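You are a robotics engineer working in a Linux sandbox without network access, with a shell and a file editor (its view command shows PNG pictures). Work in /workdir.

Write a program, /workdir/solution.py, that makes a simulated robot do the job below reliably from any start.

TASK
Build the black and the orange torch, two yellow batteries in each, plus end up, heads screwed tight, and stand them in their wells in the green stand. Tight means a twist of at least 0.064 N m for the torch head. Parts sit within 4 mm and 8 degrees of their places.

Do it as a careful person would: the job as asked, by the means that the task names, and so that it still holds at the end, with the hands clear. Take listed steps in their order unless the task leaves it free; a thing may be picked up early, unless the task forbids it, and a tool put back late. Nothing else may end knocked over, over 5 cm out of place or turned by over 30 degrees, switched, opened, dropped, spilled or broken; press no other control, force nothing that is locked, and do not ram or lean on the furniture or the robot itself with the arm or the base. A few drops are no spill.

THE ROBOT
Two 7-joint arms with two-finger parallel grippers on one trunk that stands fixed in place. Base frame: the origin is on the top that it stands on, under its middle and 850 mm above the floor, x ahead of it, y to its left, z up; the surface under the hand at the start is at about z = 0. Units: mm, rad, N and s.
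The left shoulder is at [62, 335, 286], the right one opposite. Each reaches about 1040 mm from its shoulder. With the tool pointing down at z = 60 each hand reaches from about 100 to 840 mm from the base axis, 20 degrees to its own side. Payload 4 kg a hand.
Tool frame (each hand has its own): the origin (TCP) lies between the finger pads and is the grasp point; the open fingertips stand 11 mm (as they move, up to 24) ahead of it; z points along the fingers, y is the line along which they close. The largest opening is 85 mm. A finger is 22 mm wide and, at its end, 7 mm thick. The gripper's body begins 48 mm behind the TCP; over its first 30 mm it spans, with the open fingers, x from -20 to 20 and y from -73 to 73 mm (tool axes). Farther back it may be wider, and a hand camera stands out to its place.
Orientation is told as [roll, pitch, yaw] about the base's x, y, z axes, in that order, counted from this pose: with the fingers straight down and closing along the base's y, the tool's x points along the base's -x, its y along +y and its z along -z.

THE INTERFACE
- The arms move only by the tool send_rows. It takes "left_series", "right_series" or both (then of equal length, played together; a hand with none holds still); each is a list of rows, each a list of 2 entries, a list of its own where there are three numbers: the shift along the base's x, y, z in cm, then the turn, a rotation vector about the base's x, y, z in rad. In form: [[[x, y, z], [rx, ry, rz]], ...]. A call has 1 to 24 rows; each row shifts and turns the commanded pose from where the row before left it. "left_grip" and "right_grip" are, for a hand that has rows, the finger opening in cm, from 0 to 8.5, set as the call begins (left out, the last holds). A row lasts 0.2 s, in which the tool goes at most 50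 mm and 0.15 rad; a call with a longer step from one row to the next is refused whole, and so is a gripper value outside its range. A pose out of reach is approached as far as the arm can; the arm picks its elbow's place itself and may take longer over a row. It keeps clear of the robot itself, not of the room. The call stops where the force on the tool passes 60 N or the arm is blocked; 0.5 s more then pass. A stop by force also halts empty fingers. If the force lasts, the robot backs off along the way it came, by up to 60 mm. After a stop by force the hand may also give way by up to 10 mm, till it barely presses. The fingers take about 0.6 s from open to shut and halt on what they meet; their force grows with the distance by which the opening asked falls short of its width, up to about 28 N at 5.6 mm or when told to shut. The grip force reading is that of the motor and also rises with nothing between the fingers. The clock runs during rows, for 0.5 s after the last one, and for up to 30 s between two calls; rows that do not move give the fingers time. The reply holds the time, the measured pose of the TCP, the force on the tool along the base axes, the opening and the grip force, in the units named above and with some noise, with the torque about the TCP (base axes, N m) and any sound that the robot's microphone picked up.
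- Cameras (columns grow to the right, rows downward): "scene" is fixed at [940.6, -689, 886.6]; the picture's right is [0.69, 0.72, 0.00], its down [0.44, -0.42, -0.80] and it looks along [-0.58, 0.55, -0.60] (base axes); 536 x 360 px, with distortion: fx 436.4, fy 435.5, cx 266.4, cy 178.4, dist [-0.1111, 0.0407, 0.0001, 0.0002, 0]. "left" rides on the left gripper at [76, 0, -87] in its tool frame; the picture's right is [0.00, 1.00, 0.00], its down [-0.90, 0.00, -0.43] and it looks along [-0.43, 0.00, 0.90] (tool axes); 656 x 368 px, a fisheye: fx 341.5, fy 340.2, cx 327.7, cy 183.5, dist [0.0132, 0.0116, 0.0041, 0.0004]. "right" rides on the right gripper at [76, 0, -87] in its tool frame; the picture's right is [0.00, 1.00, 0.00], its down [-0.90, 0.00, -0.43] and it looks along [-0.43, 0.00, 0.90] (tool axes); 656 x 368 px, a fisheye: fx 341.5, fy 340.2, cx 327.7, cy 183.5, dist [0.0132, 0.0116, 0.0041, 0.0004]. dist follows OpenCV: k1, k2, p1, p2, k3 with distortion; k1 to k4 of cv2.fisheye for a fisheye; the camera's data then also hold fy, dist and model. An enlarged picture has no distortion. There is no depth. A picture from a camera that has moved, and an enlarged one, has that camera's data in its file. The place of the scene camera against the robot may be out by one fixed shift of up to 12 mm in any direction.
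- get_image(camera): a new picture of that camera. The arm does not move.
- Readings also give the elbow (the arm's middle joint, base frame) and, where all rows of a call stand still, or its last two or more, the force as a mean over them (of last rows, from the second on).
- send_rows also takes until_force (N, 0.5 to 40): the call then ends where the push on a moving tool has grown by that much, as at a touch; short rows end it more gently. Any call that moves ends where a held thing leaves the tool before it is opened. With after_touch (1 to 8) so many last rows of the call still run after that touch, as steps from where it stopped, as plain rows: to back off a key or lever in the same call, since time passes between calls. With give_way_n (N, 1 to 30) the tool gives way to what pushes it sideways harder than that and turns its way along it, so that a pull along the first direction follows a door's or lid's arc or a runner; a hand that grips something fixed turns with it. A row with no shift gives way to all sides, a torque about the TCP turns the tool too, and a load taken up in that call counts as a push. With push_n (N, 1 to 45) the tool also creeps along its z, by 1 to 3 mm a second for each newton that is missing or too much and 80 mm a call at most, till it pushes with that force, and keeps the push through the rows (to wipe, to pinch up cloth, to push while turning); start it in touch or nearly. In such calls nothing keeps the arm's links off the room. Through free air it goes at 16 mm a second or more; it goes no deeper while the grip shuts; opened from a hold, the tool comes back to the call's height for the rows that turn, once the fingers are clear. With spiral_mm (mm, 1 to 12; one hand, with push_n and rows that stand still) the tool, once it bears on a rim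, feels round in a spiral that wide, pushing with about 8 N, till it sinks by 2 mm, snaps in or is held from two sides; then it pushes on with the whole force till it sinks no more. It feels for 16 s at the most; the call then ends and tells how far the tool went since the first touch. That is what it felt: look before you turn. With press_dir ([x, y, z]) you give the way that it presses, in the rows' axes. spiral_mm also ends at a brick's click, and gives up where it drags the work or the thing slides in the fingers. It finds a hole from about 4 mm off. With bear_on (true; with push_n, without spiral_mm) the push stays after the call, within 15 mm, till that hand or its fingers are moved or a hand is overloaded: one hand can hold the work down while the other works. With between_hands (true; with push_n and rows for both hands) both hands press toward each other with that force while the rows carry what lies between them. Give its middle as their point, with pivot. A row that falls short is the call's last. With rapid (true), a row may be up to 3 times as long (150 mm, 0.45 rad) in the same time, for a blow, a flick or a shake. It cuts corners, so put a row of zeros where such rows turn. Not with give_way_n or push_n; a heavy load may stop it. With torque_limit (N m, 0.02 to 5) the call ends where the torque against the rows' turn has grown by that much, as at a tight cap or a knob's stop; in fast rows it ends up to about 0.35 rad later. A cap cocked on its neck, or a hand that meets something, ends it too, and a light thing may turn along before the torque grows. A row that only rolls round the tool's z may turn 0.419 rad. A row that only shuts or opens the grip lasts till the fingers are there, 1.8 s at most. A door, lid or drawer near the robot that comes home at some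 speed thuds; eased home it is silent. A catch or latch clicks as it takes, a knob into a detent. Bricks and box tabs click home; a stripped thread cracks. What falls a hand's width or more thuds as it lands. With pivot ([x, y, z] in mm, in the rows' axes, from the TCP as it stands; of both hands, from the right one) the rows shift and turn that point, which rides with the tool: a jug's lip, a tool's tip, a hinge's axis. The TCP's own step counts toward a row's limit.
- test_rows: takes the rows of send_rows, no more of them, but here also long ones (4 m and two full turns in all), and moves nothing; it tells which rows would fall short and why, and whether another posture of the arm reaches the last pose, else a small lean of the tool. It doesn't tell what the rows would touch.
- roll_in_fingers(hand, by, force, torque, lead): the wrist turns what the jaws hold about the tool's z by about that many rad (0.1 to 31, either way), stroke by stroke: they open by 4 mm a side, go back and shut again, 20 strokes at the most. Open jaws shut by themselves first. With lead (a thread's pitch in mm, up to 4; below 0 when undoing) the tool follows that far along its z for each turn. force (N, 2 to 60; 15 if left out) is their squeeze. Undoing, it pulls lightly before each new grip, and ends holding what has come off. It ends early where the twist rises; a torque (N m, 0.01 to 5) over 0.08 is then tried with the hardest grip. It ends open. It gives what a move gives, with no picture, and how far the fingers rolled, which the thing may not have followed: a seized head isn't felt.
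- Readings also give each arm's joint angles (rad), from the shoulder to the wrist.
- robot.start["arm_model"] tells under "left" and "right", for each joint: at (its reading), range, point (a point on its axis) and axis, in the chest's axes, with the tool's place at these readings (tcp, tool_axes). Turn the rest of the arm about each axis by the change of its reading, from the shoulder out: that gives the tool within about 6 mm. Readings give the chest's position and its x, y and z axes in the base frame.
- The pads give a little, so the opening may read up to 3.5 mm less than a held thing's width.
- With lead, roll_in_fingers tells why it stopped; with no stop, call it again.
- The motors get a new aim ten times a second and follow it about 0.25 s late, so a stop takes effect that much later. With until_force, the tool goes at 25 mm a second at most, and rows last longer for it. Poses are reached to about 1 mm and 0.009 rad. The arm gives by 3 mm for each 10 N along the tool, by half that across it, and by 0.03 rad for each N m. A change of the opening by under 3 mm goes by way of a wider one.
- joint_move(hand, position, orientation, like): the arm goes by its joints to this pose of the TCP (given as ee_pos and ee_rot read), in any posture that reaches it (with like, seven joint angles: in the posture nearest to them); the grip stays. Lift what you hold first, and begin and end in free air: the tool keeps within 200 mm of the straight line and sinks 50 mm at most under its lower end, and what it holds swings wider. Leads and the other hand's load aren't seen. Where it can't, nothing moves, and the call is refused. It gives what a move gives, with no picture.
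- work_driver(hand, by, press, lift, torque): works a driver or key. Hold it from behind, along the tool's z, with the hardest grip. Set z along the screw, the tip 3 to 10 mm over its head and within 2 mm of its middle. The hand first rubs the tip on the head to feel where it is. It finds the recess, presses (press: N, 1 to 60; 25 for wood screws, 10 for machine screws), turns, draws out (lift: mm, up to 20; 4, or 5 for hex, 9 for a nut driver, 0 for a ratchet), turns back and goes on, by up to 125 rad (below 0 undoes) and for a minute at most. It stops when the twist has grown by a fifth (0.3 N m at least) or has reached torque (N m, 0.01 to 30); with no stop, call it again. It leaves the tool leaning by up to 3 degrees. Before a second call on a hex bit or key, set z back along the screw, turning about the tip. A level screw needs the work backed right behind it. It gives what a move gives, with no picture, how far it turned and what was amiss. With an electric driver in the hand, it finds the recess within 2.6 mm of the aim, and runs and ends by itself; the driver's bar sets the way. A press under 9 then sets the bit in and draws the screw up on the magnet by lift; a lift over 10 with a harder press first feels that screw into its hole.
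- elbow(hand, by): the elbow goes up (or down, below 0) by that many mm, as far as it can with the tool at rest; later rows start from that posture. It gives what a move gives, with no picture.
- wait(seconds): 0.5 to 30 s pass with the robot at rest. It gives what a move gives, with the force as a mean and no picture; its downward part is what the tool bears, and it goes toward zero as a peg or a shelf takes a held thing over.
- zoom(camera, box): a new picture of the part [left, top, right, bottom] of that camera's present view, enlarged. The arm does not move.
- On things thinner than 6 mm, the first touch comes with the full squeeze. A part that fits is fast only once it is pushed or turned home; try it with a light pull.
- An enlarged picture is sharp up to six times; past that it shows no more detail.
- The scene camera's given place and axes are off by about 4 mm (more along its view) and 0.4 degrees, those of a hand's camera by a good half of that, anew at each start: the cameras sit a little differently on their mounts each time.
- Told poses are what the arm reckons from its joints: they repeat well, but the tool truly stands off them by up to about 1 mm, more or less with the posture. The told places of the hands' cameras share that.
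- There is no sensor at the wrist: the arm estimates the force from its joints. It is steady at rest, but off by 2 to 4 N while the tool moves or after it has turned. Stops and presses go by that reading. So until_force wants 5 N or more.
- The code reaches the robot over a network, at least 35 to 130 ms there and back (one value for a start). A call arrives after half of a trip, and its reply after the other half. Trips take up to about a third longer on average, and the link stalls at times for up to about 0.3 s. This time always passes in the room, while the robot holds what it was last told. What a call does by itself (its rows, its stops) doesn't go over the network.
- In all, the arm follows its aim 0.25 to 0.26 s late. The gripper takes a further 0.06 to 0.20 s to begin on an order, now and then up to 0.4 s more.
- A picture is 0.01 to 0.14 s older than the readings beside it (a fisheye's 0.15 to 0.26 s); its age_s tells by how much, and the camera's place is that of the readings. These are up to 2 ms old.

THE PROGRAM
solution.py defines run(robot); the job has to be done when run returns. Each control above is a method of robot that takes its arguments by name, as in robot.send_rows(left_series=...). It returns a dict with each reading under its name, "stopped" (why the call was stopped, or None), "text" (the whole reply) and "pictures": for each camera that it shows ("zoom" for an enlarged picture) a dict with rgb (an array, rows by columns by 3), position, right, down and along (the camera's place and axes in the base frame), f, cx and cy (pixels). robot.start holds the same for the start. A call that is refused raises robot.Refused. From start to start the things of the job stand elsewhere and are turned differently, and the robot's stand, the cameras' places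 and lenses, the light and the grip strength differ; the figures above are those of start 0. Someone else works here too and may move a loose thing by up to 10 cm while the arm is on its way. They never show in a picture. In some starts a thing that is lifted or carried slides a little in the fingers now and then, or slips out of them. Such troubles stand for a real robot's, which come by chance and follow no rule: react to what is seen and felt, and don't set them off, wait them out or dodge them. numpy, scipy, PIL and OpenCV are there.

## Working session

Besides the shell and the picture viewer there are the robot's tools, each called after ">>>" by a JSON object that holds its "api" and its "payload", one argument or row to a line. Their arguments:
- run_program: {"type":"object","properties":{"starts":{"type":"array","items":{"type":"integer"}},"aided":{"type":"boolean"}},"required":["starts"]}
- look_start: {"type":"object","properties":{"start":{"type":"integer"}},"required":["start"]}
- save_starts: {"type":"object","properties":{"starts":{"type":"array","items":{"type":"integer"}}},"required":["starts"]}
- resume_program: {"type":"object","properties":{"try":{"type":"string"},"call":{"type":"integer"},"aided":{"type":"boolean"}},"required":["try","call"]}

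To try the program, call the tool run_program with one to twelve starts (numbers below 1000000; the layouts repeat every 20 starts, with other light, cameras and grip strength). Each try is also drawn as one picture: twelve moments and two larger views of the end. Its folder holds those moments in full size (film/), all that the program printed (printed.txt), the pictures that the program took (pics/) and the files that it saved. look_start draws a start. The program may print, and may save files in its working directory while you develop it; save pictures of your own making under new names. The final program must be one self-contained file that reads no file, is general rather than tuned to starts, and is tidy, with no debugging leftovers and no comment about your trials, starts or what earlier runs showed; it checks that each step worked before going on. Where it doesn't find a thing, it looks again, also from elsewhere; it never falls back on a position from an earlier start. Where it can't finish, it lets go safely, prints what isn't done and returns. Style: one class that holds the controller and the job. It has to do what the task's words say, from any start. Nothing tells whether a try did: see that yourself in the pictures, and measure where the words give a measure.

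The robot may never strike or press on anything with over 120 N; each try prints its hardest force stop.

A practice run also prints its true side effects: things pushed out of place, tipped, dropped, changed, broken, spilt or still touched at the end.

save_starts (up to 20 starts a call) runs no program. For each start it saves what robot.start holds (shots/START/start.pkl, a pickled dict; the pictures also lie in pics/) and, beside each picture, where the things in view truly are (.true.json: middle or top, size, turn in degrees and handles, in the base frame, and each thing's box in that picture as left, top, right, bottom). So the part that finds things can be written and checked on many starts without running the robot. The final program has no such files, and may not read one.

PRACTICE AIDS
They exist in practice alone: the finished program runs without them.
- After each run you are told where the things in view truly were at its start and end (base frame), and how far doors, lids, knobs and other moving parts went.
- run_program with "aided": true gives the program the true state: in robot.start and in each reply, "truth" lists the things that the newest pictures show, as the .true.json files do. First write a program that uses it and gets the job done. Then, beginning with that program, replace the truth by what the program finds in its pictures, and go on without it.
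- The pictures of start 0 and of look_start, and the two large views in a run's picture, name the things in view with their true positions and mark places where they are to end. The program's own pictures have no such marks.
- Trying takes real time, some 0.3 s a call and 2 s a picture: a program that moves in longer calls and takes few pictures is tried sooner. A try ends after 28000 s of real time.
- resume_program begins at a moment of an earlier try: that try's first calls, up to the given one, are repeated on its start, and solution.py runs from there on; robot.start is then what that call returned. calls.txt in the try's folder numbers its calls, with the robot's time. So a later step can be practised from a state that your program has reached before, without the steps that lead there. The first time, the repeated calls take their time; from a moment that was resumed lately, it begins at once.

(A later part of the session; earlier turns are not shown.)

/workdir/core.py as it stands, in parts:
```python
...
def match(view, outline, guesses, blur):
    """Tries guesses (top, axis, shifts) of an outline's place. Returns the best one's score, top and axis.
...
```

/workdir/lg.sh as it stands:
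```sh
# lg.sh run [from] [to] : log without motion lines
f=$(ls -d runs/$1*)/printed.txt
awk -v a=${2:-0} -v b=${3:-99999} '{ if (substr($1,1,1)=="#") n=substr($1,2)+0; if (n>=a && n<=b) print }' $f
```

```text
truly, at the start (base frame, mm): torch barrel middle [388.0, 320.0, 162.0], turned -81.0 degrees; long life battery middle [45.0, 73.0, 25.0], turned 19.0 degrees; long life battery middle [90.0, -32.0, 25.0], turned 17.0 degrees; torch barrel middle [202.0, 95.0, 61.0], turned 53.0 degrees; long life battery middle [103.0, -84.0, 25.0], turned -177.0 degrees; long life battery middle [363.0, -27.0, 25.0], turned -121.0 degrees; torch head middle [373.0, 227.0, 51.0], turned -90.0 degrees; torch head middle [276.0, -99.0, 15.0], turned -50.0 degrees; black torch switch middle [370.0, 315.0, 181.0], slid to -0.0 (shut 0.0, open 7.0); optical fibre middle [422.0, 324.0, 97.0]; optical fibre middle [359.0, 359.0, 106.0]; sprung fixture plate middle [374.0, 295.0, 57.0], slid to -0.0 (shut 0.0, open 4.0); torch head middle [550.0, -258.0, 135.0], turned -82.0 degrees; blue torch switch middle [531.0, -260.0, 87.0], slid to 0.0 (shut 0.0, open 7.0); banana plug middle [498.0, 209.0, 6.0], turned -62.0 degrees; optical fibre middle [400.0, 98.0, 60.0]
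truly, at the end (base frame, mm): torch barrel middle [388.0, 320.0, 162.0], turned -81.0 degrees; long life battery middle [45.0, 73.0, 25.0], turned 19.0 degrees; long life battery middle [90.0, -32.0, 25.0], turned 17.0 degrees; torch barrel middle [202.0, 95.0, 61.0], turned 53.0 degrees; long life battery middle [103.0, -84.0, 25.0], turned -177.0 degrees; long life battery middle [363.0, -27.0, 25.0], turned -121.0 degrees; torch head middle [373.0, 227.0, 51.0], turned -90.0 degrees; torch head middle [276.0, -99.0, 15.0], turned -50.0 degrees; acrylic post middle [145.0, 616.0, 39.0], turned -90.0 degrees; tester contact slider middle [280.0, -427.0, 40.0], slid to 30.0 (shut 0.0, open 30.0); optical fibre middle [359.0, 359.0, 106.0]; black torch switch middle [370.0, 315.0, 181.0], slid to -0.0 (shut 0.0, open 7.0); acrylic post middle [145.0, 664.0, 39.0], turned -90.0 degrees; battery test button middle [242.0, -420.0, 26.0], slid to -0.0 (shut 0.0, open 3.0); post holder middle [145.0, 640.0, 10.0], turned -90.0 degrees; battery tester middle [267.0, -385.0, 24.0], turned -90.0 degrees
truly, parts that move: black torch switch slides from 0 (shut) to 7 (open) mm: -0 at the start, -0 to -0 on the way, -0 at the end; sprung fixture plate slides from 0 (shut) to 4 (open) mm: -0 at the start, -0 to -0 on the way, -0 at the end; blue torch switch slides from 0 (shut) to 7 (open) mm: 0 at the start, 0 to 0 on the way, 0 at the end; orange torch switch slides from 0 (shut) to 7 (open) mm: 0 at the start, 0 to 0 on the way, 0 at the end; limit switch roller lever turns from 0 (shut) to 9 (open) degrees: -0 at the start, -0 to -0 on the way, -0 at the end; red torch switch slides from 0 (shut) to 7 (open) mm: 0 at the start, 0 to 0 on the way, 0 at the end; tester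 contact slider slides from 0 (shut) to 30 (open) mm: 30 at the start, 30 to 30 on the way, 30 at the end; battery test button slides from 0 (shut) to 3 (open) mm: -0 at the start, -0 to -0 on the way, -0 at the end
] F[-1.0, 1.9, -1.2] w46.5 g0.1 e320 q  
#250 t219         >> ['left hand out of reach, approached as far as the arm can: row 1 (row 1: joint 1 at its end (1 is at the shoulder); short by 15.0 mm and 0.052 rad)']
#251 t220         send l n3 p[413.7, 4.5, 140.3] F[-1.1, 1.5, -1.2] w46.5 g0.1 e320 q  
#251 t220         >> ['left hand out of reach, approached as far as the arm can: row 1 (row 1: joint 1 at its end (1 is at the shoulder); short by 15.0 mm and 0.052 rad)']
#252 t221         send l n3 p[413.7, 4.5, 140.3] F[-0.9, 1.4, -0.9] w46.5 g0.0 e320 q  
#252 t221         >> ['left hand out of reach, approached as far as the arm can: row 1 (row 1: joint 1 at its end (1 is at the shoulder); short by 9.0 mm and 0.052 rad)']
#253 t222         send l n3 p[413.7, 4.5, 140.3] F[-1.0, 1.8, -1.2] w46.5 g0.1 e320 q  
#253 t222         >> ['left hand out of reach, approached as far as the arm can: row 1 (row 1: joint 1 at its end (1 is at the shoulder); short by 9.0 mm and 0.052 rad)']
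#254 t223         send l n3 p[413.7, 4.5, 140.3] F[-1.1, 1.5, -1.5] w46.5 g0.0 e320 q  
#254 t223         >> ['left hand out of reach, approached as far as the arm can: row 1 (row 1: joint 1 at its end (1 is at the shoulder); short by 9.0 mm and 0.052 rad)']
#255 t223         send l n3 p[413.7, 4.5, 140.3] F[-1.2, 1.6, -1.0] w46.5 g0.1 e320 q  
#255 t223         >> ['left hand out of reach, approached as far as the arm can: row 1 (row 1: joint 1 at its end (1 is at the shoulder); short by 6.0 mm and 0.035 rad)']
#256 t224         send l n3 p[414.3, 5.2, 139.2] F[0.0, 0.2, -0.5] w46.5 g0.1 e319 q  
#256 t224         >> ['left hand out of reach, approached as far as the arm can: row 1 (row 1: joint 1 at its end (1 is at the shoulder); short by 6.0 mm and 0.035 rad)']
#257 t225         send l n3 p[414.3, 5.2, 139.3] F[0.2, 0.6, -0.6] w46.5 g0.0 e319 q  
#257 t225         >> ['left hand out of reach, approached as far as the arm can: row 1 (row 1: joint 1 at its end (1 is at the shoulder); short by 6.0 mm and 0.035 rad)']
no clear way for the left arm
Stopped: the yellow battery could not be put into the black rim. Not done: load the black barrel; screw on the black head; stand the black torch in its well; put the orange barrel in the tube; load the orange barrel; screw on the orange head; stand the orange torch in its well.
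#257 t225 withdraw
#258 t230         send l n16 p[280.1, 579.8, 299.9] F[-0.3, 1.4, 0.2] w46.5 g0.1 e353 q[1.3, -0.9, 1.1, 1.8, 0.8, 1.8, 0.5]  
#258 t230 END cpu 11

start 51: the program ran to its end; ended at 469 s after 299 calls; force stops 0; side effects: none; picture: runs/014_start51/film.png
truly, at the start (base frame, mm): torch barrel middle [338.0, 270.0, 162.0], turned -81.0 degrees; long life battery middle [326.0, -116.0, 25.0], turned 35.0 degrees; long life battery middle [83.0, -102.0, 25.0], turned -178.0 degrees; torch barrel middle [205.0, 28.0, 61.0], turned 143.0 degrees; long life battery middle [210.0, 198.0, 25.0], turned -113.0 degrees; long life battery middle [208.0, 114.0, 25.0], turned 5.0 degrees; torch head middle [323.0, 177.0, 51.0], turned -90.0 degrees; torch head middle [214.0, -84.0, 15.0], turned -60.0 degrees; inspection lamp switch middle [475.0, -98.0, 441.0], turned to -18.0 degrees (shut -18.0, open 18.0); black torch switch middle [320.0, 265.0, 181.0], slid to -0.0 (shut 0.0, open 7.0); optical fibre middle [372.0, 274.0, 97.0]; optical fibre middle [309.0, 309.0, 106.0]; sprung fixture plate middle [324.0, 245.0, 57.0], slid to -0.0 (shut 0.0, open 4.0); optical fibre middle [439.0, -48.0, 56.0]; torch head middle [500.0, -308.0, 135.0], turned -82.0 degrees; white wire middle [482.0, 569.0, 2.0]
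truly, at the end (base frame, mm): torch barrel middle [394.0, -184.0, 67.0], turned -121.0 degrees; long life battery middle [326.0, -116.0, 25.0], turned 35.0 degrees; long life battery middle [83.0, -102.0, 25.0], turned -178.0 degrees; torch barrel middle [481.0, 268.0, 61.0], turned -82.0 degrees; long life battery middle [394.0, -185.0, 47.0], turned -133.0 degrees; long life battery middle [394.0, -185.0, 97.0], turned -8.0 degrees; torch head middle [394.0, -184.0, 133.0], turned -165.0 degrees; torch head middle [214.0, -84.0, 15.0], turned -60.0 degrees; tester contact slider middle [230.0, -477.0, 40.0], slid to 30.0 (shut 0.0, open 30.0); battery test button middle [192.0, -470.0, 26.0], slid to -0.0 (shut 0.0, open 3.0); torch head middle [500.0, -438.0, 135.0], turned -87.0 degrees; blackened torch bulb middle [365.0, -450.0, 19.0], turned -90.0 degrees; acrylic post middle [95.0, 566.0, 39.0], turned -90.0 degrees; acrylic post middle [95.0, 614.0, 39.0], turned -90.0 degrees; green torch switch middle [481.0, -439.0, 87.0], slid to 0.0 (shut 0.0, open 7.0); battery tester middle [217.0, -435.0, 24.0], turned -90.0 degrees
truly, parts that move: inspection lamp switch turns from -18 (shut) to 18 (open) degrees: -18 at the start, -18 to -18 on the way, -18 at the end; black torch switch slides from 0 (shut) to 7 (open) mm: -0 at the start, -0 to -0 on the way, -0 at the end; sprung fixture plate slides from 0 (shut) to 4 (open) mm: -0 at the start, -0 to 0.5 on the way, -0 at the end; orange torch switch slides from 0 (shut) to 7 (open) mm: 0 at the start, 0 to 0 on the way, 0 at the end; blue torch switch slides from 0 (shut) to 7 (open) mm: 0 at the start, 0 to 0 on the way, 0 at the end; red torch switch slides from 0 (shut) to 7 (open) mm: 0 at the start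, 0 to 0 on the way, 0 at the end; tester contact slider slides from 0 (shut) to 30 (open) mm: 30 at the start, 30 to 30 on the way, 30 at the end; battery test button slides from 0 (shut) to 3 (open) mm: -0 at the start, -0 to -0 on the way, -0 at the end
2] F[-1.7, -1.2, 0.1] w53.5 g0.0 e18 q  
#285 t451    examine left <orange barrel [450.25 270.26 122.  ] [0. 0. 1.]>
#286 t451       fit orange barrel top [450.89 269.43 121.91] axis [ 0. -0.  1.] share 0.68 n 215
#286 t451     key None
#286 t451    plan_grasp <orange barrel [450.89 269.43 121.91] [0. 0. 1.]> <seat tube [341.08 266.21 208.71]>
#286 t451     = <grasp left [450.89 269.43 122.17] z[-0.  0. -1.] x[ 0.97 -0.26  0.  ] o53.0 True>
#287 t452         send l n2 p[450.9, 269.3, 155.0] F[-1.6, -0.4, 2.8] w53.5 g0.1 e18 q  
#288 t453         send l n1 p[450.8, 269.5, 154.3] F[-1.6, -0.5, 1.5] w53.5 g0.0 e19 q  
#289 t456         send l n9 p[451.1, 270.0, 121.6] F[0.9, -0.6, -1.9] w53.5 g0.1 e19 q {'until_force': 7} 
#289 t456    take left <orange barrel [450.89 269.43 121.91] [0. 0. 1.]> <orange barrel [450.89 269.43 121.91] [0. 0. 1.]>
#290 t457         send l n1 p[451.3, 270.0, 121.5] F[0.8, 0.0, -0.5] w32.8 g20.7 e19 q {'left_grip': 0.0} 
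#290 t457     = True
#291 t458         send l n3 p[450.5, 269.6, 156.5] F[0.1, 1.2, -1.6] w32.8 g20.8 e19 q  
Stopped: the orange barrel could not be put into the tube. Not done: put the orange barrel in the tube; load the orange barrel; screw on the orange head; stand the orange torch in its well.
#291 t458 withdraw
#291 t458  set_down left
#292 t459         send l n2 p[481.3, 270.4, 159.5] F[0.2, -1.1, -2.5] w32.8 g20.4 e19 q  
#292 t459   gauge left
#293 t459       fit orange barrel top [480.96 270.39 159.4 ] axis [ 0.01 -0.    1.  ] share 0.77 n 145
#293 t459    = True
#293 t459    hold <orange barrel [-0.33  0.1   0.1 ] [ 0.01 -0.   -1.  ]> [-0.91 -0.42 -0.01]
#294 t460         send l n2 p[479.9, 269.4, 150.4] F[0.5, 0.2, -0.9] w32.8 g21.0 e20 q  
#295 t461         send l n1 p[480.4, 269.9, 129.8] F[-1.0, 1.1, -1.5] w32.8 g20.2 e20 q  
#295 t461   lower left <seat None [480. 270.   0.]> 4
#296 t463         send l n6 p[480.0, 270.2, 121.7] F[1.3, -1.3, 0.6] w32.8 g20.9 e20 q {'until_force': 5} STOP stopped in row 6 (left hand): the force on the tool changed by as much as was asked; the commanded pose now lies on the row's line, as far along as the tool got
#296 t463    = 0.40
#297 t464         send l n1 p[480.0, 270.2, 121.6] F[2.1, -1.2, 0.0] w52.8 g0.1 e20 q {'left_grip': 5.3} 
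#298 t466         send l n3 p[480.4, 269.8, 166.7] F[2.1, -2.1, -0.1] w52.8 g0.1 e19 q  
#299 t469         send l n10 p[280.1, 580.0, 298.5] F[0.9, -1.5, 1.0] w52.8 g0.0 e5 q[-0.5, 0.1, 0.3, 1.8, -0.0, 1.3, 0.2]  
#299 t469 END cpu 16
```

```bash
cd /workdir; cat > st.sh <<'E'
# st.sh run [from] [to]: step lines only
sh lg.sh $1 $2 $3 | grep -v '^#[0-9]* t[0-9]*         ' | cut -c1-170
E
for s in 40 41 42 43 44 45 46 47 48 49 50 51; do echo "== $s"; grep -v '^#' runs/014_start$s/printed.txt | cut -c1-110 | uniq -c | head -12; grep -h 'hardest' runs/014_start$s/printed.txt | head -1 | cut -c1-140; done
```

```text
== 40
      1 no clear way for the right arm
      1 Both torches are built and stand in their wells.
#186 t301         >> ['the right upper arm leant on something, up to 44 N', 'hardest press of base, trunk or arm so far: 41 N']
== 41
      1 the yellow battery slipped from the left hand
     12 no clear way for the right arm
      1 Stopped: the black head could not be put into the black rim. Not done: screw on the black head; stand the blac
      1 no clear way for the right arm
== 42
      1 Both torches are built and stand in their wells.
== 43
      1 the orange barrel is not where it was
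      1 Both torches are built and stand in their wells.
== 44
      6 the orange barrel did not go into the tube
      1 Stopped: the orange barrel could not be put into the tube. Not done: put the orange barrel in the tube; load t
== 45
      1 the left hand missed the yellow battery
      1 the yellow battery is not where it was
      1 the black torch is not where it was
      1 not to be found: black torch
      2 the black torch is not where it was
     10 no clear way for the left arm
      1 Stopped: the black torch could not be put into the black well. Not done: stand the black torch in its well; pu
== 46
      4 the black torch is not where it was
      1 not to be found: black torch
      7 the black torch is not where it was
      1 not to be found: black torch
      1 the black torch is not where it was
      1 Stopped: the black torch could not be put into the black well. Not done: stand the black torch in its well; pu
== 47
      1 the orange barrel did not go into the tube
      1 Both torches are built and stand in their wells.
== 48
      1 Stopped: the orange well is not to be seen. Not done: find the parts; put the black barrel in the tube; load t
== 49
      1 the left hand missed the yellow battery
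      1 the yellow battery is not where it was
     11 not to be found: black torch
      1 Stopped: the black torch could not be put into the black well. Not done: stand the black torch in its well; pu
== 50
     14 no clear way for the left arm
      1 Stopped: the yellow battery could not be put into the black rim. Not done: load the black barrel; screw on the
== 51
      1 the black head did not go into the black rim
      6 the orange barrel did not go into the tube
      1 Stopped: the orange barrel could not be put into the tube. Not done: put the orange barrel in the tube; load t
```

```bash
cd /workdir && sh lg.sh 014_start40 172 200 | cut -c1-230 | grep -v "\['hardest"; echo; grep -h 'leant' runs/014_start*/printed.txt | cut -c1-150
```

```text
#172 t273         send r n1 p[289.4, -123.1, 155.7] F[0.6, 0.8, -0.8] w53.5 g0.1 e9 q  
#173 t274         send r n1 p[288.2, -124.0, 155.5] F[0.6, 0.5, -1.8] w53.5 g0.0 e8 q  
#174 t276         send r n8 p[288.6, -123.4, 124.9] F[0.3, 1.2, 0.4] w53.5 g0.0 e8 q {'until_force': 7} 
#174 t276    take right <orange barrel [ 288.66 -123.5   121.87] [0. 0. 1.]> <orange barrel [ 288.66 -123.5   121.87] [0. 0. 1.]>
#175 t278         send r n1 p[288.6, -123.3, 125.2] F[1.6, 1.0, 0.3] w32.8 g25.6 e9 q {'right_grip': 0.0} 
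#175 t278     = True
#176 t279         send r n3 p[288.6, -123.8, 159.9] F[0.9, 0.4, 0.6] w32.8 g25.7 e8 q  
#176 t279   insert right <seat tube [341.46 265.21 207.59]>
#177 t283         send r n17 p[346.6, 270.3, 369.1] F[1.0, 0.7, -0.4] w32.8 g25.1 e1 q[1.0, 0.7, 0.1, 0.7, -0.4, 1.5, -2.3]  
#177 t283    gauge right
#178 t283       fit orange barrel top [346.15 270.66 366.18] axis [ 0.08 -0.12  0.99] share 0.81 n 150
#178 t283     = True
#178 t283     hold <orange barrel [0.69 0.23 2.89] [-0.25 -0.01 -0.97]> [-0.92  0.31  0.24]
#179 t283       fit tube top [341.02 264.31 207.48] axis [ 0.07 -0.12  0.99] share 0.87 n 135
#180 t292         send r n10 p[350.4, 249.7, 359.0] F[0.5, -0.7, 1.0] w32.8 g25.8 e9 q[1.0, 1.1, -1.9, 0.0, 1.5, 2.0, -1.4]  
#180 t292         >> ['right hand out of reach, approached as far as the arm can: row 9 (row 9: joint 4, 6 at its end (1 is at the shoulder); short by 2.0 mm and 0.07 rad)']
#181 t293         send r n2 p[350.0, 246.4, 357.6] F[1.0, 0.6, 0.5] w32.8 g26.0 e8 q  
#182 t294         send r n2 p[349.8, 245.4, 356.8] F[2.1, 0.0, 0.8] w32.8 g26.2 e22 q  
no clear way for the right arm
#182 t294   set_down right <seat tube [341.02 264.31 207.48]>
#182 t294    plan_grasp <orange barrel [450. 270. 122.] [0. 0. 1.]> <seat tube [341.02 264.31 207.48]>
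#182 t294     = <grasp left [450.   270.   122.26] z[ 0.  0. -1.] x[-0.5  -0.87  0.  ] o53.0 True>
#183 t299         send r n22 p[449.6, 269.8, 162.3] F[0.5, -0.3, 0.7] w32.8 g25.5 e151 q[0.6, 1.2, -1.3, 0.7, 1.0, 1.4, -2.7]  
#183 t299    gauge right
#184 t299       fit orange barrel top [449.3  270.19 158.84] axis [0.   0.01 1.  ] share 0.85 n 150
#184 t299     = True
#184 t299     hold <orange barrel [0.43 0.23 3.46] [-0.26 -0.01 -0.97]> [-0.95  0.21  0.25]
#185 t300         send r n2 p[450.4, 270.0, 153.6] F[0.9, 0.7, 0.2] w32.8 g26.1 e156 q  
#186 t301         send r n1 p[443.1, 274.4, 137.5] F[-5.3, 4.2, 5.3] w32.8 g25.8 e169 q  
#186 t301         >> ['the right upper arm leant on something, up to 44 N', 'hardest press of base, trunk or arm so far: 41 N']
#187 t302         send r n1 p[452.3, 267.8, 136.7] F[3.7, -1.3, -3.7] w32.8 g26.0 e164 q  
#187 t302         >> ['the right upper arm leant on something, up to 40 N', 'hardest press of base, trunk or arm so far: 41 N']
#188 t303         send r n1 p[449.8, 270.2, 136.9] F[3.7, -1.1, -1.9] w32.8 g26.0 e165 q  
#188 t303         >> ['the right upper arm leant on something, up to 40 N', 'hardest press of base, trunk or arm so far: 41 N']
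#188 t303    lower right <seat None [450. 270.   0.]> 4
#189 t305         send r n8 p[447.0, 275.1, 131.7] F[-1.2, -0.5, 0.1] w32.8 g25.7 e168 q {'until_force': 5} 
#189 t305         >> ['the right upper arm leant on something, up to 52 N', 'hardest press of base, trunk or arm so far: 52 N']
#189 t305     = -6.26
#190 t306         send r n1 p[447.5, 274.8, 132.0] F[-1.5, -0.7, 0.4] w52.8 g0.1 e168 q {'right_grip': 5.3} 
#190 t306         >> ['the right upper arm leant on something, up to 56 N', 'hardest press of base, trunk or arm so far: 56 N']
#191 t307         send r n3 p[454.0, 266.9, 164.0] F[-0.7, -0.2, 1.3] w52.8 g0.0 e153 q  
#191 t307         >> ['the right upper arm leant on something, up to 60 N', 'hardest press of base, trunk or arm so far: 59 N']
#191 t307   pick <orange barrel [448.09 276.91 122.  ] [0. 0. 1.]> <seat tube [341.02 264.31 207.48]>
#191 t307    plan_grasp <orange barrel [448.09 276.91 122.  ] [0. 0. 1.]> <seat tube [341.02 264.31 207.48]>
#191 t307     = <grasp left [448.09 276.91 122.26] z[ 0.  0. -1.] x[-0.5  -0.87  0.  ] o53.0 True>
#192 t313         send r n23 p[278.8, -580.6, 299.1] F[-1.2, 2.0, 0.5] w52.8 g0.1 e196 q[-1.9, 0.5, -1.6, 1.8, 0.5, 1.4, -2.6]  
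#193 t315         send l n1 p[279.7, 579.2, 300.3] F[-0.9, -2.1, 2.7] w53.5 g0.1 e12 q {'left_grip': 5.3} 
#194 t318         send l n10 p[448.6, 277.3, 192.0] F[-2.0, -2.3, -1.1] w53.5 g0.1 e72 q[-0.3, 0.4, -0.6, 1.9, 0.3, 1.0, 1.7]  
#194 t318    examine left <orange barrel [448.09 276.91 122.  ] [0. 0. 1.]>
#195 t318       fit orange barrel top [447.77 275.85 121.86] axis [-0. -0.  1.] share 0.85 n 215
#195 t318     key [-1.   -0.07  0.  ]
#195 t318    plan_grasp <orange barrel [447.77 275.85 121.86] [0. 0. 1.]> <seat tube [341.02 264.31 207.48]>
#195 t318     = <grasp left [447.77 275.85 122.12] z[ 0.  0. -1.] x[-0.5  -0.87  0.  ] o53.0 True>
#196 t320         send l n2 p[447.7, 276.0, 154.7] F[0.5, -3.2, 0.6] w53.5 g0.1 e78 q  
#197 t321         send l n1 p[447.8, 274.9, 153.3] F[-1.4, -2.6, 0.3] w53.5 g0.1 e79 q  
#198 t322         send l n1 p[448.0, 276.3, 154.6] F[1.1, -2.6, -1.5] w53.5 g0.1 e78 q  
#199 t322         send l n1 p[447.7, 275.9, 154.0] F[0.3, -2.8, -0.2] w53.5 g0.1 e78 q  
#200 t324         send l n8 p[448.2, 275.3, 121.8] F[-1.6, -0.1, 0.9] w53.5 g0.1 e81 q {'until_force': 7} 
#200 t324    take left <orange barrel [447.77 275.85 121.86] [0. 0. 1.]> <orange barrel [447.77 275.85 121.86] [0. 0. 1.]>

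#186 t301         >> ['the right upper arm leant on something, up to 44 N', 'hardest press of base, trunk or arm so far: 41 N']
#187 t302         >> ['the right upper arm leant on something, up to 40 N', 'hardest press of base, trunk or arm so far: 41 N']
#188 t303         >> ['the right upper arm leant on something, up to 40 N', 'hardest press of base, trunk or arm so far: 41 N']
#189 t305         >> ['the right upper arm leant on something, up to 52 N', 'hardest press of base, trunk or arm so far: 52 N']
#190 t306         >> ['the right upper arm leant on something, up to 56 N', 'hardest press of base, trunk or arm so far: 56 N']
#191 t307         >> ['the right upper arm leant on something, up to 60 N', 'hardest press of base, trunk or arm so far: 59 N']
```

```bash
cd /workdir && python3 - <<'E'
import re,glob
for s in (40,41,42,43,44,45,47,50,51):
    out=[]
    for l in open(f'runs/014_start{s}/printed.txt'):
        m=re.match(r'#(\d+) t\d+ +send (\w) n\d+ p\[(.*?)\].* e(\d+) q(\[.*?\])?',l)
        if m: out.append((int(m[1]),m[2],int(m[4]),m[5]))
    print(s,'max e', {h:max([o[2] for o in out if o[1]==h]) for h in 'lr'}, 'first>100', next(((o[0],o[1]) for o in out if o[2]>100),None))
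E
sh lg.sh 014_start50 1 75 | grep 'send\|calib\|plan' | cut -c1-170 | head -60
```

```text
40 max e {'l': 157, 'r': 196} first>100 (31, 'r')
41 max e {'l': 62, 'r': 361} first>100 (2, 'r')
42 max e {'l': 101, 'r': 232} first>100 (2, 'r')
43 max e {'l': 211, 'r': 71} first>100 (99, 'l')
44 max e {'l': 243, 'r': 124} first>100 (19, 'r')
45 max e {'l': 259, 'r': 278} first>100 (1, 'l')
47 max e {'l': 108, 'r': 152} first>100 (24, 'r')
50 max e {'l': 353, 'r': 89} first>100 (1, 'l')
51 max e {'l': 96, 'r': 75} first>100 None
#1 t2         send l n7 p[290.3, 383.9, 329.0] F[-0.9, -0.7, -1.1] w85.2 g0.0 e169 q  
#2 t4         send r n6 p[289.2, -66.4, 386.5] F[0.2, 1.3, -0.2] w85.2 g0.1 e17 q  
#20 t13         send l n6 p[279.5, 580.4, 299.6] F[-0.7, -0.3, -0.5] w85.2 g0.0 e12 q  
#21 t18         send r n22 p[304.3, -72.3, 294.0] F[0.8, -0.8, -1.2] w85.2 g0.0 e13 q[0.7, 0.2, -0.1, 1.7, 0.0, 1.3, -0.4]  
#25 t18 calibrate right orange well [ 447.33 -221.17   40.1 ] [0. 0. 1.]
#26 t23         send r n19 p[447.4, -222.0, 160.3] F[1.4, 1.0, -2.6] w85.2 g0.2 e48 q[0.6, 0.4, 0.4, 1.9, -0.2, 0.9, -2.1]  
#28 t25         send r n5 p[445.9, -217.0, 90.1] F[0.6, -0.3, -0.7] w85.2 g0.1 e37 q  
#30 t29         send r n15 p[447.5, -217.8, 90.3] F[-0.8, -2.9, -1.8] w85.2 g0.1 e25 q[0.2, 0.5, -0.1, 2.0, 0.1, 0.7, -0.3]  
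#32 t32         send r n10 p[447.2, -218.5, 90.6] F[1.1, -1.3, -3.2] w85.2 g0.1 e75 q[-0.0, 0.6, -0.4, 1.9, 0.4, 0.7, 0.6]  
#34 t33         send r n4 p[441.4, -219.2, 160.5] F[-0.6, -2.0, -2.1] w85.2 g0.0 e89 q  
#35 t33 calibrate left black rim [393.8  310.44 222.26] [ 0.07 -0.12  0.99]
#36 t37         send r n11 p[280.0, -579.1, 300.0] F[-0.2, -0.1, -2.0] w85.2 g0.0 e11 q[-1.0, 0.1, -0.2, 1.8, 0.0, 1.3, 1.3]  
#37 t40         send l n9 p[403.3, 295.6, 341.6] F[0.1, 1.6, -0.3] w85.2 g0.1 e85 q  
#39 t41         send l n4 p[397.2, 310.1, 272.6] F[1.4, -0.4, 0.2] w85.2 g0.1 e124 q  
#41 t44         send l n12 p[398.8, 309.5, 271.9] F[0.6, 0.9, -0.5] w85.2 g0.0 e247 q[2.3, -0.7, 1.5, 1.8, 0.7, 1.6, -1.2]  
#43 t48         send l n12 p[397.1, 304.9, 271.9] F[0.7, 1.1, -1.1] w85.2 g0.0 e326 q[2.3, -0.9, 1.3, 1.8, 0.8, 1.8, -0.0]  
#45 t49         send l n4 p[398.9, 297.2, 341.0] F[0.2, 0.7, -0.4] w85.2 g0.1 e280 q  
#46 t49    plan_grasp <yellow battery [363.31 -23.67  49.96] [0. 0. 1.]> <seat black rim [392.59 313.55 222.36]>
#47 t51         send l n1 p[399.0, 297.0, 340.8] F[0.6, 1.2, -0.2] w46.5 g0.0 e280 q {'left_grip': 4.6} 
#48 t54         send l n11 p[359.6, 44.6, 177.7] F[1.9, 0.7, -1.2] w46.5 g0.1 e298 q[3.1, -1.0, 1.6, 1.8, 1.0, 1.4, 0.5]  
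#49 t56         send l n4 p[360.7, 44.2, 175.6] F[-1.0, 0.8, -0.8] w46.5 g0.2 e292 q  
#50 t56         send l n4 p[360.5, 43.1, 175.6] F[-0.7, 1.5, 0.4] w46.5 g0.1 e296 q  
#51 t57         send l n4 p[361.4, 42.7, 175.4] F[-0.4, 0.7, 0.0] w46.5 g0.1 e296 q  
#52 t58         send l n4 p[361.6, 41.4, 175.4] F[1.9, 0.2, 1.5] w46.5 g0.1 e296 q  
#53 t59         send l n4 p[362.2, 40.3, 174.9] F[-1.4, 0.9, -0.3] w46.5 g0.1 e297 q  
#54 t60         send l n3 p[363.3, 39.8, 174.0] F[-0.4, 0.7, 0.2] w46.5 g0.0 e297 q  
#55 t60         send l n3 p[364.1, 39.3, 174.0] F[-0.4, 1.7, 0.6] w46.5 g0.0 e297 q  
#56 t61         send l n3 p[364.9, 38.6, 173.8] F[0.1, 0.8, -0.4] w46.5 g0.0 e296 q  
#57 t62         send l n3 p[365.3, 37.4, 172.5] F[0.7, 0.4, -0.7] w46.5 g0.2 e296 q  
#58 t63         send l n3 p[366.2, 36.7, 171.7] F[-0.4, 1.8, -0.6] w46.5 g0.1 e295 q  
#59 t64         send l n3 p[366.8, 36.0, 171.6] F[-0.9, -0.1, -1.0] w46.5 g0.0 e296 q  
#60 t65         send l n3 p[369.0, 35.8, 169.2] F[0.3, 0.9, -0.2] w46.5 g0.2 e298 q  
#61 t65         send l n3 p[372.7, 34.5, 167.6] F[-0.7, 1.6, -1.4] w46.5 g0.1 e297 q  
#62 t66         send l n3 p[373.9, 33.4, 166.0] F[-1.3, 0.6, -0.9] w46.5 g0.1 e302 q  
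#62 t66    plan_grasp <yellow battery [363.31 -23.67  49.96] [0. 0. 1.]> <seat black rim [392.59 313.55 222.36]>
#63 t67         send l n4 p[374.7, 32.9, 165.8] F[-0.3, 0.7, 0.3] w46.5 g0.1 e302 q  
#64 t68         send l n4 p[375.7, 32.4, 165.5] F[-1.3, 0.1, -1.3] w46.5 g0.1 e302 q  
#65 t69         send l n4 p[375.6, 32.5, 165.5] F[-0.6, 0.0, -1.2] w46.5 g0.1 e302 q  
#66 t70         send l n4 p[375.9, 31.1, 165.5] F[-1.3, -0.2, -0.1] w46.5 g0.0 e303 q  
#67 t70         send l n4 p[376.5, 30.3, 165.6] F[-0.5, 0.7, -0.4] w46.5 g0.0 e303 q  
#68 t71         send l n4 p[376.7, 29.1, 165.6] F[-0.3, 2.0, -2.1] w46.5 g0.0 e302 q  
#69 t72         send l n3 p[377.8, 29.5, 164.6] F[-0.6, 0.9, 0.0] w46.5 g0.2 e303 q  
#70 t73         send l n3 p[378.0, 28.0, 164.5] F[-0.6, 0.6, -1.4] w46.5 g0.0 e302 q  
#71 t74         send l n3 p[377.9, 28.0, 164.5] F[-0.6, 0.4, -0.5] w46.5 g0.1 e302 q  
#72 t74         send l n3 p[379.9, 26.8, 163.1] F[-1.3, 0.9, 1.1] w46.5 g0.1 e302 q  
#73 t75         send l n3 p[380.0, 26.8, 163.3] F[0.7, 1.1, 1.2] w46.5 g0.0 e302 q  
#74 t76         send l n3 p[380.7, 26.2, 161.9] F[0.7, 0.4, 0.5] w46.5 g0.1 e302 q  
#75 t77         send l n3 p[381.7, 25.7, 161.1] F[-1.2, 0.5, -0.5] w46.5 g0.0 e302 q  
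```

```bash
cd /workdir && sh lg.sh 014_start44 140 200 | cut -c1-190 | grep -v 'plan_grasp\|= <grasp' | head -75
```

```text
#140 t242         send r n3 p[444.4, -234.4, 194.9] F[0.5, -0.7, -0.8] w58.9 g0.0 e46 q  
#140 t242   sits <black torch [394.27 209.81 242.45] [ 0.07 -0.12  0.99]> <seat black well [ 444.92 -233.81   40.12]> 34.00
#141 t244         send r n6 p[445.8, -235.4, 220.4] F[0.4, 0.9, 1.2] w58.9 g0.1 e54 q  
#142 t244       fit black lens top [ 444.57 -233.86  148.09] axis [0. 0. 1.] share 0.91 n 151
#142 t244    = True
#142 t244 mount_barrel orange
#142 t244  bring <orange barrel [ 164.52 -122.55   -0.03] [-0. -0. -1.]> <seat tube [391.37 214.62 208.79]> .
#142 t244   pick <orange barrel [ 164.52 -122.55   -0.03] [-0. -0. -1.]> <seat tube [391.37 214.62 208.79]>
#143 t245         send r n1 p[445.7, -235.6, 219.9] F[0.4, 1.1, 1.2] w53.8 g0.1 e54 q {'right_grip': 5.3} 
#144 t248         send r n12 p[164.1, -121.6, 194.6] F[1.0, 0.3, 2.9] w53.8 g0.1 e2 q[0.9, 0.1, 0.1, 2.2, -0.3, 1.0, -0.9]  
#144 t248    examine right <orange barrel [ 164.52 -122.55   -0.03] [-0. -0. -1.]>
#145 t248       fit orange barrel top [ 165.28 -126.9    -0.08] axis [-0. -0. -1.] share 0.89 n 145
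#145 t248     key [-0.41  0.91 -0.  ]
#146 t250         send r n2 p[165.4, -127.0, 156.1] F[0.5, 2.4, 4.2] w53.8 g0.1 e2 q  
#147 t250         send r n1 p[165.2, -127.0, 156.4] F[0.0, 2.1, 3.1] w53.8 g0.0 e1 q  
#148 t253         send r n9 p[165.3, -126.8, 123.8] F[0.9, -1.4, 0.8] w53.8 g0.1 e6 q {'until_force': 7} 
#148 t253    take right <orange barrel [ 165.28 -126.9    -0.08] [-0. -0. -1.]> <orange barrel [ 165.28 -126.9    -0.08] [-0. -0. -1.]>
#149 t255         send r n1 p[165.4, -126.7, 124.1] F[0.8, -1.2, 0.8] w32.3 g31.2 e8 q {'right_grip': 0.0} 
#149 t255     = True
#150 t256         send r n3 p[165.9, -126.9, 158.9] F[-0.3, -0.6, -0.9] w32.0 g32.0 e3 q  
#150 t256   hand_over right
#151 t262         send r n24 p[317.1, -165.7, 240.5] F[-1.1, -5.6, -2.8] w32.0 g31.5 e124 q[-0.0, 0.7, 0.7, 2.4, -1.1, 1.7, -1.5]  
#152 t264         send r n7 p[380.1, -181.4, 274.5] F[-1.2, -4.8, -3.1] w32.0 g31.6 e14 q  
#153 t265         send l n1 p[279.6, 579.9, 300.8] F[0.8, -0.6, 1.7] w55.7 g0.0 e27 q {'left_grip': 5.5} 
#154 t269         send l n13 p[377.8, 81.8, 406.8] F[1.9, 1.0, -0.4] w55.7 g0.2 e63 q[-0.9, 0.2, -0.9, 2.0, -1.0, 1.2, 1.3]  
#155 t270         send l n4 p[378.9, -12.1, 357.9] F[0.9, -0.3, -0.1] w55.7 g0.0 e109 q  
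#156 t270       fit orange barrel top [380.76 -59.6  334.6 ] axis [0.01 0.9  0.43] share 0.63 n 199
#157 t271         send l n1 p[381.5, -30.5, 349.0] F[1.1, 0.1, 0.4] w55.7 g0.1 e123 q  
#158 t272         send l n1 p[381.4, -30.5, 348.9] F[1.2, 0.3, 0.6] w55.7 g0.0 e125 q  
#159 t273         send l n1 p[381.4, -30.4, 347.7] F[1.0, 0.9, 0.2] w55.7 g0.1 e126 q  
#160 t275         send l n8 p[380.1, -58.8, 335.7] F[-0.1, -0.5, 0.5] w55.7 g0.0 e134 q {'until_force': 7} 
#160 t275    take left <orange barrel [ 165.28 -126.9    -0.08] [-0. -0. -1.]> <orange barrel [380.76 -59.6  334.6 ] [0.01 0.9  0.43]>
#161 t276         send l n1 p[380.1, -58.8, 335.5] F[0.3, -1.2, 0.5] w32.0 g31.7 e134 q {'left_grip': 0.0} 
#161 t276     = True
#162 t278         send r n1 p[379.8, -181.2, 274.2] F[-0.9, -5.9, -2.0] w55.0 g0.1 e14 q {'right_grip': 5.5} 
#163 t279         send r n3 p[363.0, -256.4, 251.7] F[0.3, -2.8, -1.1] w55.0 g0.0 e12 q  
#164 t283         send r n18 p[279.9, -579.8, 300.2] F[1.2, -2.4, -2.7] w55.0 g0.0 e1 q[-0.7, 0.1, 0.2, 1.8, -0.0, 1.3, -2.0]  
#164 t283   insert left <seat tube [391.37 214.62 208.79]>
#165 t287         send l n18 p[346.8, 146.1, 368.3] F[-0.8, -3.0, -0.9] w32.0 g31.9 e26 q[0.3, 0.2, -0.4, 1.5, 0.1, 1.6, -1.5]  
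#165 t287    gauge left
#166 t287       fit orange barrel top [346.36 145.99 366.49] axis [ 0.07 -0.11  0.99] share 0.76 n 143
#166 t287     = True
#166 t287     hold <orange barrel [-0.45 -0.01  1.81] [ 0.01 -0.   -1.  ]> [-0.93 -0.37 -0.01]
#167 t287       fit tube top [391.4  215.05 208.92] axis [ 0.07 -0.12  0.99] share 0.91 n 175
#168 t289         send l n4 p[401.6, 196.9, 359.2] F[-2.0, -2.6, 0.0] w32.0 g31.9 e29 q  
#169 t290         send l n1 p[399.9, 200.1, 336.7] F[-1.0, -1.5, 0.6] w32.0 g31.9 e30 q  
#170 t291         send l n1 p[400.9, 199.1, 337.8] F[-0.4, -1.6, 0.5] w32.0 g31.1 e29 q  
#171 t292         send l n1 p[401.1, 199.5, 337.6] F[-1.5, -1.8, 0.1] w32.0 g32.1 e29 q  
#171 t292    lower left <seat tube [391.4  215.05 208.92]> 95.00
#172 t296         send l n24 p[399.8, 203.2, 305.0] F[-0.4, 0.2, 0.0] w32.0 g31.2 e30 q[0.2, 0.2, -0.3, 1.6, 0.1, 1.4, -1.0] {'until_force': 5} STOP stopped in row 19 (left hand): the force 
#173 t298         send l n24 p[399.7, 203.1, 304.9] F[-0.3, 0.8, 4.3] w32.0 g31.6 e30 q[0.2, 0.2, -0.3, 1.6, 0.1, 1.4, -1.0] {'until_force': 5} STOP stopped in row 4 (left hand): the force o
#173 t298     = 26.75
#174 t299         send l n5 p[403.5, 196.0, 360.4] F[0.6, -0.4, 0.2] w32.0 g31.7 e29 q  
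the orange barrel did not go into the tube
#174 t299   insert left <seat tube [391.4  215.05 208.92]>
#175 t301         send l n4 p[333.2, 164.8, 368.6] F[0.9, -1.2, -0.1] w32.0 g31.8 e21 q  
#175 t301    gauge left
#176 t301       fit orange barrel top [332.54 164.69 366.95] axis [ 0.06 -0.12  0.99] share 0.76 n 143
#176 t301     = True
#176 t301     hold <orange barrel [-0.66 -0.    1.66] [ 0.01 -0.   -1.  ]> [-1.   -0.07 -0.01]
#177 t301       fit tube top [391.18 214.74 208.93] axis [ 0.07 -0.12  0.99] share 0.92 n 175
#178 t303         send l n4 p[403.2, 197.4, 359.5] F[0.0, -0.3, 1.2] w32.0 g31.4 e30 q  
#179 t304         send l n1 p[400.6, 198.7, 337.4] F[-0.4, -1.3, 1.2] w32.0 g31.6 e30 q  
#180 t304         send l n1 p[400.1, 199.4, 337.6] F[0.5, -0.4, 1.1] w32.0 g31.5 e30 q  
#181 t305         send l n1 p[400.1, 199.0, 337.3] F[-0.3, -1.0, -1.1] w32.0 g31.9 e30 q  
#181 t305    lower left <seat tube [391.18 214.74 208.93]> 95.00
#182 t311         send l n24 p[398.4, 203.5, 293.3] F[-0.1, 0.4, 2.2] w32.0 g31.9 e31 q[0.2, 0.2, -0.3, 1.6, 0.2, 1.4, -0.8] {'until_force': 5} STOP stopped in row 24 (left hand): the force 
#183 t312         send l n24 p[398.2, 203.6, 293.3] F[-0.3, 1.0, 1.8] w32.0 g31.7 e31 q[0.2, 0.2, -0.3, 1.6, 0.2, 1.4, -0.8] {'until_force': 5} STOP stopped in row 3 (left hand): the force o
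#183 t312     = 38.29
#184 t314         send l n6 p[403.1, 195.3, 361.3] F[-1.4, 0.5, -0.4] w32.0 g31.9 e30 q  
the orange barrel did not go into the tube
#184 t314   set_down left <seat tube [391.18 214.74 208.93]>
#185 t317         send l n12 p[510.8, 210.0, 161.1] F[-1.0, 0.9, 0.0] w32.0 g31.6 e43 q[0.1, 0.5, -0.3, 1.7, 0.2, 1.0, -0.7]  
#185 t317    gauge left
#186 t317       fit orange barrel top [510.02 209.76 159.35] axis [0. 0. 1.] share 0.76 n 143
```

```bash
cd /workdir && for s in 40 42 43 44 47 51; do echo == $s; sh lg.sh 014_start$s | grep -A22 'insert .* <seat tube' | grep 'hold\|fit tube\|^#[0-9]* t[0-9]* *= [0-9-]' | cut -c1-130 | head -9; sh lg.sh 014_start$s | grep 'camera\|= \[<fit'|cut -c1-130; done; sh lg.sh 013_start21 | grep -A32 'insert .* <seat tube' | cut -c1-200
```

```text
== 40
#178 t283     hold <orange barrel [0.69 0.23 2.89] [-0.25 -0.01 -0.97]> [-0.92  0.31  0.24]
#179 t283       fit tube top [341.02 264.31 207.48] axis [ 0.07 -0.12  0.99] share 0.87 n 135
#184 t299     hold <orange barrel [0.43 0.23 3.46] [-0.26 -0.01 -0.97]> [-0.95  0.21  0.25]
#204 t329     hold <orange barrel [-0.51  0.2   1.3 ] [ 0.01 -0.   -1.  ]> [ 0.56  0.83 -0.  ]
#205 t329       fit tube top [340.82 265.87 207.63] axis [ 0.07 -0.12  0.99] share 0.93 n 175
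#48 t46  = [<fit [ 394.62 -267.48   38.72] [-0. -0.  1.] 0.89 m[-2.21 -0.75  1.42 -0.    0.01 -0.  ]> [. . . . .]]
#48 t46 camera [ 73.84  -2.94 -90.3 ]
#59 t62  = [<fit [342.45 263.53 221.45] [ 0.07 -0.12  0.99] 0.82 m[ 1.97  0.35 -1.16  0.   -0.01 -0.  ]> [. . . . .]]
#59 t62 camera [ 77.18  -0.09 -87.35]
== 42
#161 t265     hold <orange barrel [-0.73  0.19 -0.73] [ 0. -0. -1.]> [-0.14  0.99  0.  ]
#162 t265       fit tube top [390.43 115.89 208.62] axis [ 0.07 -0.12  0.99] share 0.92 n 175
#168 t281     = 93.01
#34 t34  = [<fit [ 444.92 -416.55   41.67] [0. 0. 1.] 1.00 m[-0.31 -0.13  0.59 -0.    0.   -0.  ]> [. . . . .]]
#34 t34 camera [ 74.27  -1.36 -86.02]
#45 t52  = [<fit [392.33 113.33 222.14] [ 0.07 -0.12  0.99] 0.92 m[-0.23  0.21  0.38  0.    0.    0.  ]> [. . . . .]]
#45 t52 camera [ 73.13   2.19 -85.38]
== 43
#169 t261     hold <orange barrel [-1.65  0.24  3.74] [ 0.27 -0.   -0.96]> [-0.51 -0.85 -0.14]
#170 t261       fit tube top [341.06 265.8  207.93] axis [ 0.07 -0.12  0.99] share 0.91 n 175
#176 t276     = 95.39
#34 t32  = [<fit [ 395.31 -267.49   38.99] [-0.  0.  1.] 0.89 m[ 1.04  0.14 -0.39  0.   -0.    0.  ]> [. . . . .]]
#34 t32 camera [ 77.02   0.47 -86.35]
#45 t47  = [<fit [342.29 263.64 221.78] [ 0.07 -0.12  0.99] 0.82 m[-0.01  0.24 -0.1   0.    0.   -0.  ]> [. . . . .]]
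#45 t47 camera [ 76.19   0.12 -89.52]
== 44
#166 t287     hold <orange barrel [-0.45 -0.01  1.81] [ 0.01 -0.   -1.  ]> [-0.93 -0.37 -0.01]
#167 t287       fit tube top [391.4  215.05 208.92] axis [ 0.07 -0.12  0.99] share 0.91 n 175
#173 t298     = 26.75
#176 t301     hold <orange barrel [-0.66 -0.    1.66] [ 0.01 -0.   -1.  ]> [-1.   -0.07 -0.01]
#177 t301       fit tube top [391.18 214.74 208.93] axis [ 0.07 -0.12  0.99] share 0.92 n 175
#183 t312     = 38.29
#204 t339     hold <orange barrel [-0.99 -0.02  2.88] [-0.02 -0.   -1.  ]> [-0.84  0.55  0.02]
#205 t339       fit tube top [391.42 214.36 208.87] axis [ 0.07 -0.12  0.99] share 0.91 n 175
#211 t350     = 25.97
#28 t26  = [<fit [ 445.24 -317.62   41.29] [-0.  0.  1.] 1.00 m[ 0.06 -0.11  0.03 -0.   -0.   -0.  ]> [. . . . .]]
#28 t26 camera [ 76.05   0.54 -86.43]
#39 t44  = [<fit [392.32 212.94 222.65] [ 0.07 -0.12  0.99] 0.92 m[ 3.9   1.52 -4.87  0.01 -0.01 -0.  ]> [. . . . .]]
#39 t44 camera [ 76.75  -2.07 -92.13]
== 47
#166 t273     hold <orange barrel [0.97 0.11 3.18] [-0.5   0.   -0.87]> [ 0.86 -0.14 -0.49]
#167 t273       fit tube top [391.11 163.94 207.71] axis [ 0.07 -0.12  0.99] share 0.89 n 81
#172 t286     = 67.30
#175 t289     hold <orange barrel [0.62 0.26 3.6 ] [-0.5   0.   -0.87]> [ 0.85 -0.18 -0.49]
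#176 t289       fit tube top [391.05 164.14 207.76] axis [ 0.07 -0.12  0.99] share 0.91 n 81
#182 t295     = 1.47
#185 t310     = 94.38
#33 t32  = [<fit [ 444.82 -367.51   40.55] [-0.  0.  1.] 0.81 m[-0.3   0.61 -0.17  0.    0.    0.  ]> [. . . . .]]
#33 t32 camera [ 74.67   1.71 -86.49]
#44 t48  = [<fit [392.4  163.43 221.69] [ 0.07 -0.12  0.99] 0.92 m[ 1.74  0.21 -1.74  0.   -0.    0.  ]> [. . . . .]]
#44 t48 camera [ 77.95  -0.54 -86.38]
== 51
#192 t326     hold <orange barrel [ 0.1  -0.03  1.49] [ 0.01  0.   -1.  ]> [-0.98  0.17 -0.01]
#193 t326       fit tube top [340.63 266.47 208.6 ] axis [ 0.07 -0.12  0.99] share 0.92 n 175
#199 t336     = 27.06
#202 t339     hold <orange barrel [ 0.26 -0.02  1.46] [ 0.01  0.   -1.  ]> [-0.98  0.17 -0.01]
#203 t339       fit tube top [340.72 266.19 208.58] axis [ 0.07 -0.12  0.99] share 0.93 n 175
#209 t349     = 27.04
#226 t372     hold <orange barrel [-0.17  0.19  0.05] [ 0.01 -0.   -1.  ]> [-0.89  0.46 -0.01]
#227 t372       fit tube top [340.8  266.14 208.61] axis [ 0.07 -0.12  0.99] share 0.91 n 175
#232 t381     = 25.43
#34 t32  = [<fit [ 396.   -267.04   41.44] [-0. -0.  1.] 1.00 m[-0.28  0.03  1.05 -0.    0.    0.  ]> [. . . . .]]
#34 t32 camera [ 74.62   0.22 -84.57]
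#45 t48  = [<fit [342.05 263.84 222.23] [ 0.07 -0.12  0.99] 0.92 m[ 1.31 -0.52 -1.05 -0.   -0.   -0.  ]> [. . . . .]]
#45 t48 camera [ 76.14   0.09 -89.08]
#151 t247   insert right <seat tube [391.4  164.6  207.71]>
#152 t253         send r n24 p[373.1, 67.2, 335.0] F[-2.6, -1.0, 0.4] w32.8 g41.8  
#153 t256         send r n10 p[453.1, 135.7, 365.4] F[-3.1, -2.9, 2.6] w32.8 g41.6  
#153 t256    gauge right
#154 t256       fit orange barrel top [453.21 135.82 363.27] axis [ 0.07 -0.12  0.99] share 0.98 n 149
#154 t256     = True
#154 t256     hold <orange barrel [-0.29 -0.05  2.11] [ 0.01  0.   -1.  ]> [ 0.9  -0.43  0.01]
#155 t256       fit tube top [389.9  165.08 207.79] axis [ 0.07 -0.12  0.99] share 0.59 n 162
#156 t257         send r n3 p[400.3, 146.7, 358.8] F[-1.0, -0.9, 3.1] w32.8 g42.0  
#157 t258         send r n1 p[399.2, 149.8, 337.4] F[-1.9, -1.6, 2.8] w32.8 g42.4  
#157 t258    lower right <seat tube [389.9  165.08 207.79]> 5
#158 t260         send r n6 p[398.8, 150.9, 327.9] F[0.0, -2.7, 0.9] w32.8 g41.2 {'until_force': 5} STOP stopped in row 6 (right hand): the force on the tool changed by as much as was asked; the comma
#159 t261         send r n2 p[398.8, 150.7, 327.9] F[0.4, -1.0, 2.8] w32.8 g41.8 {'until_force': 5} 
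#159 t261     = 2.82
#159 t261    feel_in right <seat tube [389.9  165.08 207.79]>
#160 t271         send r n3 p[396.4, 157.8, 262.2] F[0.3, 1.5, 0.4] w32.8 g41.7 {'push_n': 4, 'spiral_mm': 4} 
#160 t271         >> ['the right tool went since the first touch: [-2.5, 7.1, -65.7]']
#160 t271    lower right <seat tube [389.9  165.08 207.79]> 95.00
#161 t274         send r n14 p[394.5, 160.7, 237.1] F[-1.5, 0.4, 0.1] w32.8 g42.2 {'until_force': 5} 
#161 t274     = 94.23
#162 t276         send r n1 p[394.7, 160.9, 237.1] F[-1.5, 0.8, -1.3] w49.6 g0.0 {'right_grip': 4.9} 
#163 t277         send r n3 p[398.0, 155.8, 282.0] F[0.4, 0.8, -2.6] w49.6 g0.2  
#163 t277   sits <orange barrel [187.52 -90.59 121.78] [0. 0. 1.]> <seat tube [389.9  165.08 207.79]> 108.00
#164 t278         send r n5 p[409.5, 142.5, 310.4] F[0.6, 0.3, -2.1] w49.6 g0.0  
#164 t278    examine right <orange barrel [390.9  163.41 221.65] [ 0.07 -0.12  0.99]>
#165 t278       fit orange rim top [392.77 162.69 221.37] axis [ 0.07 -0.12  0.99] share 0.96 n 104
#165 t278     key [-0.98 -0.18  0.05]
#165 t278    = True
#165 t278 load_batteries orange
#165 t278  bring <yellow battery [ 214.03 -196.18   49.98] [-0.  0.  1.]> <seat orange rim [392.77 162.69 221.37]> .
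#165 t278   pick <yellow battery [ 214.03 -196.18   49.98] [-0.  0.  1.]> <seat orange rim [392.77 162.69 221.37]>
#165 t278    plan_grasp <yellow battery [ 214.03 -196.18   49.98] [-0.  0.  1.]> <seat orange rim [392.77 162.69 221.37]>
#165 t278     = <grasp right [ 214.03 -196.18   53.01] z[-0.18 -0.18 -0.97] x[ 0.68  0.68 -0.26] o46.0 True>
```

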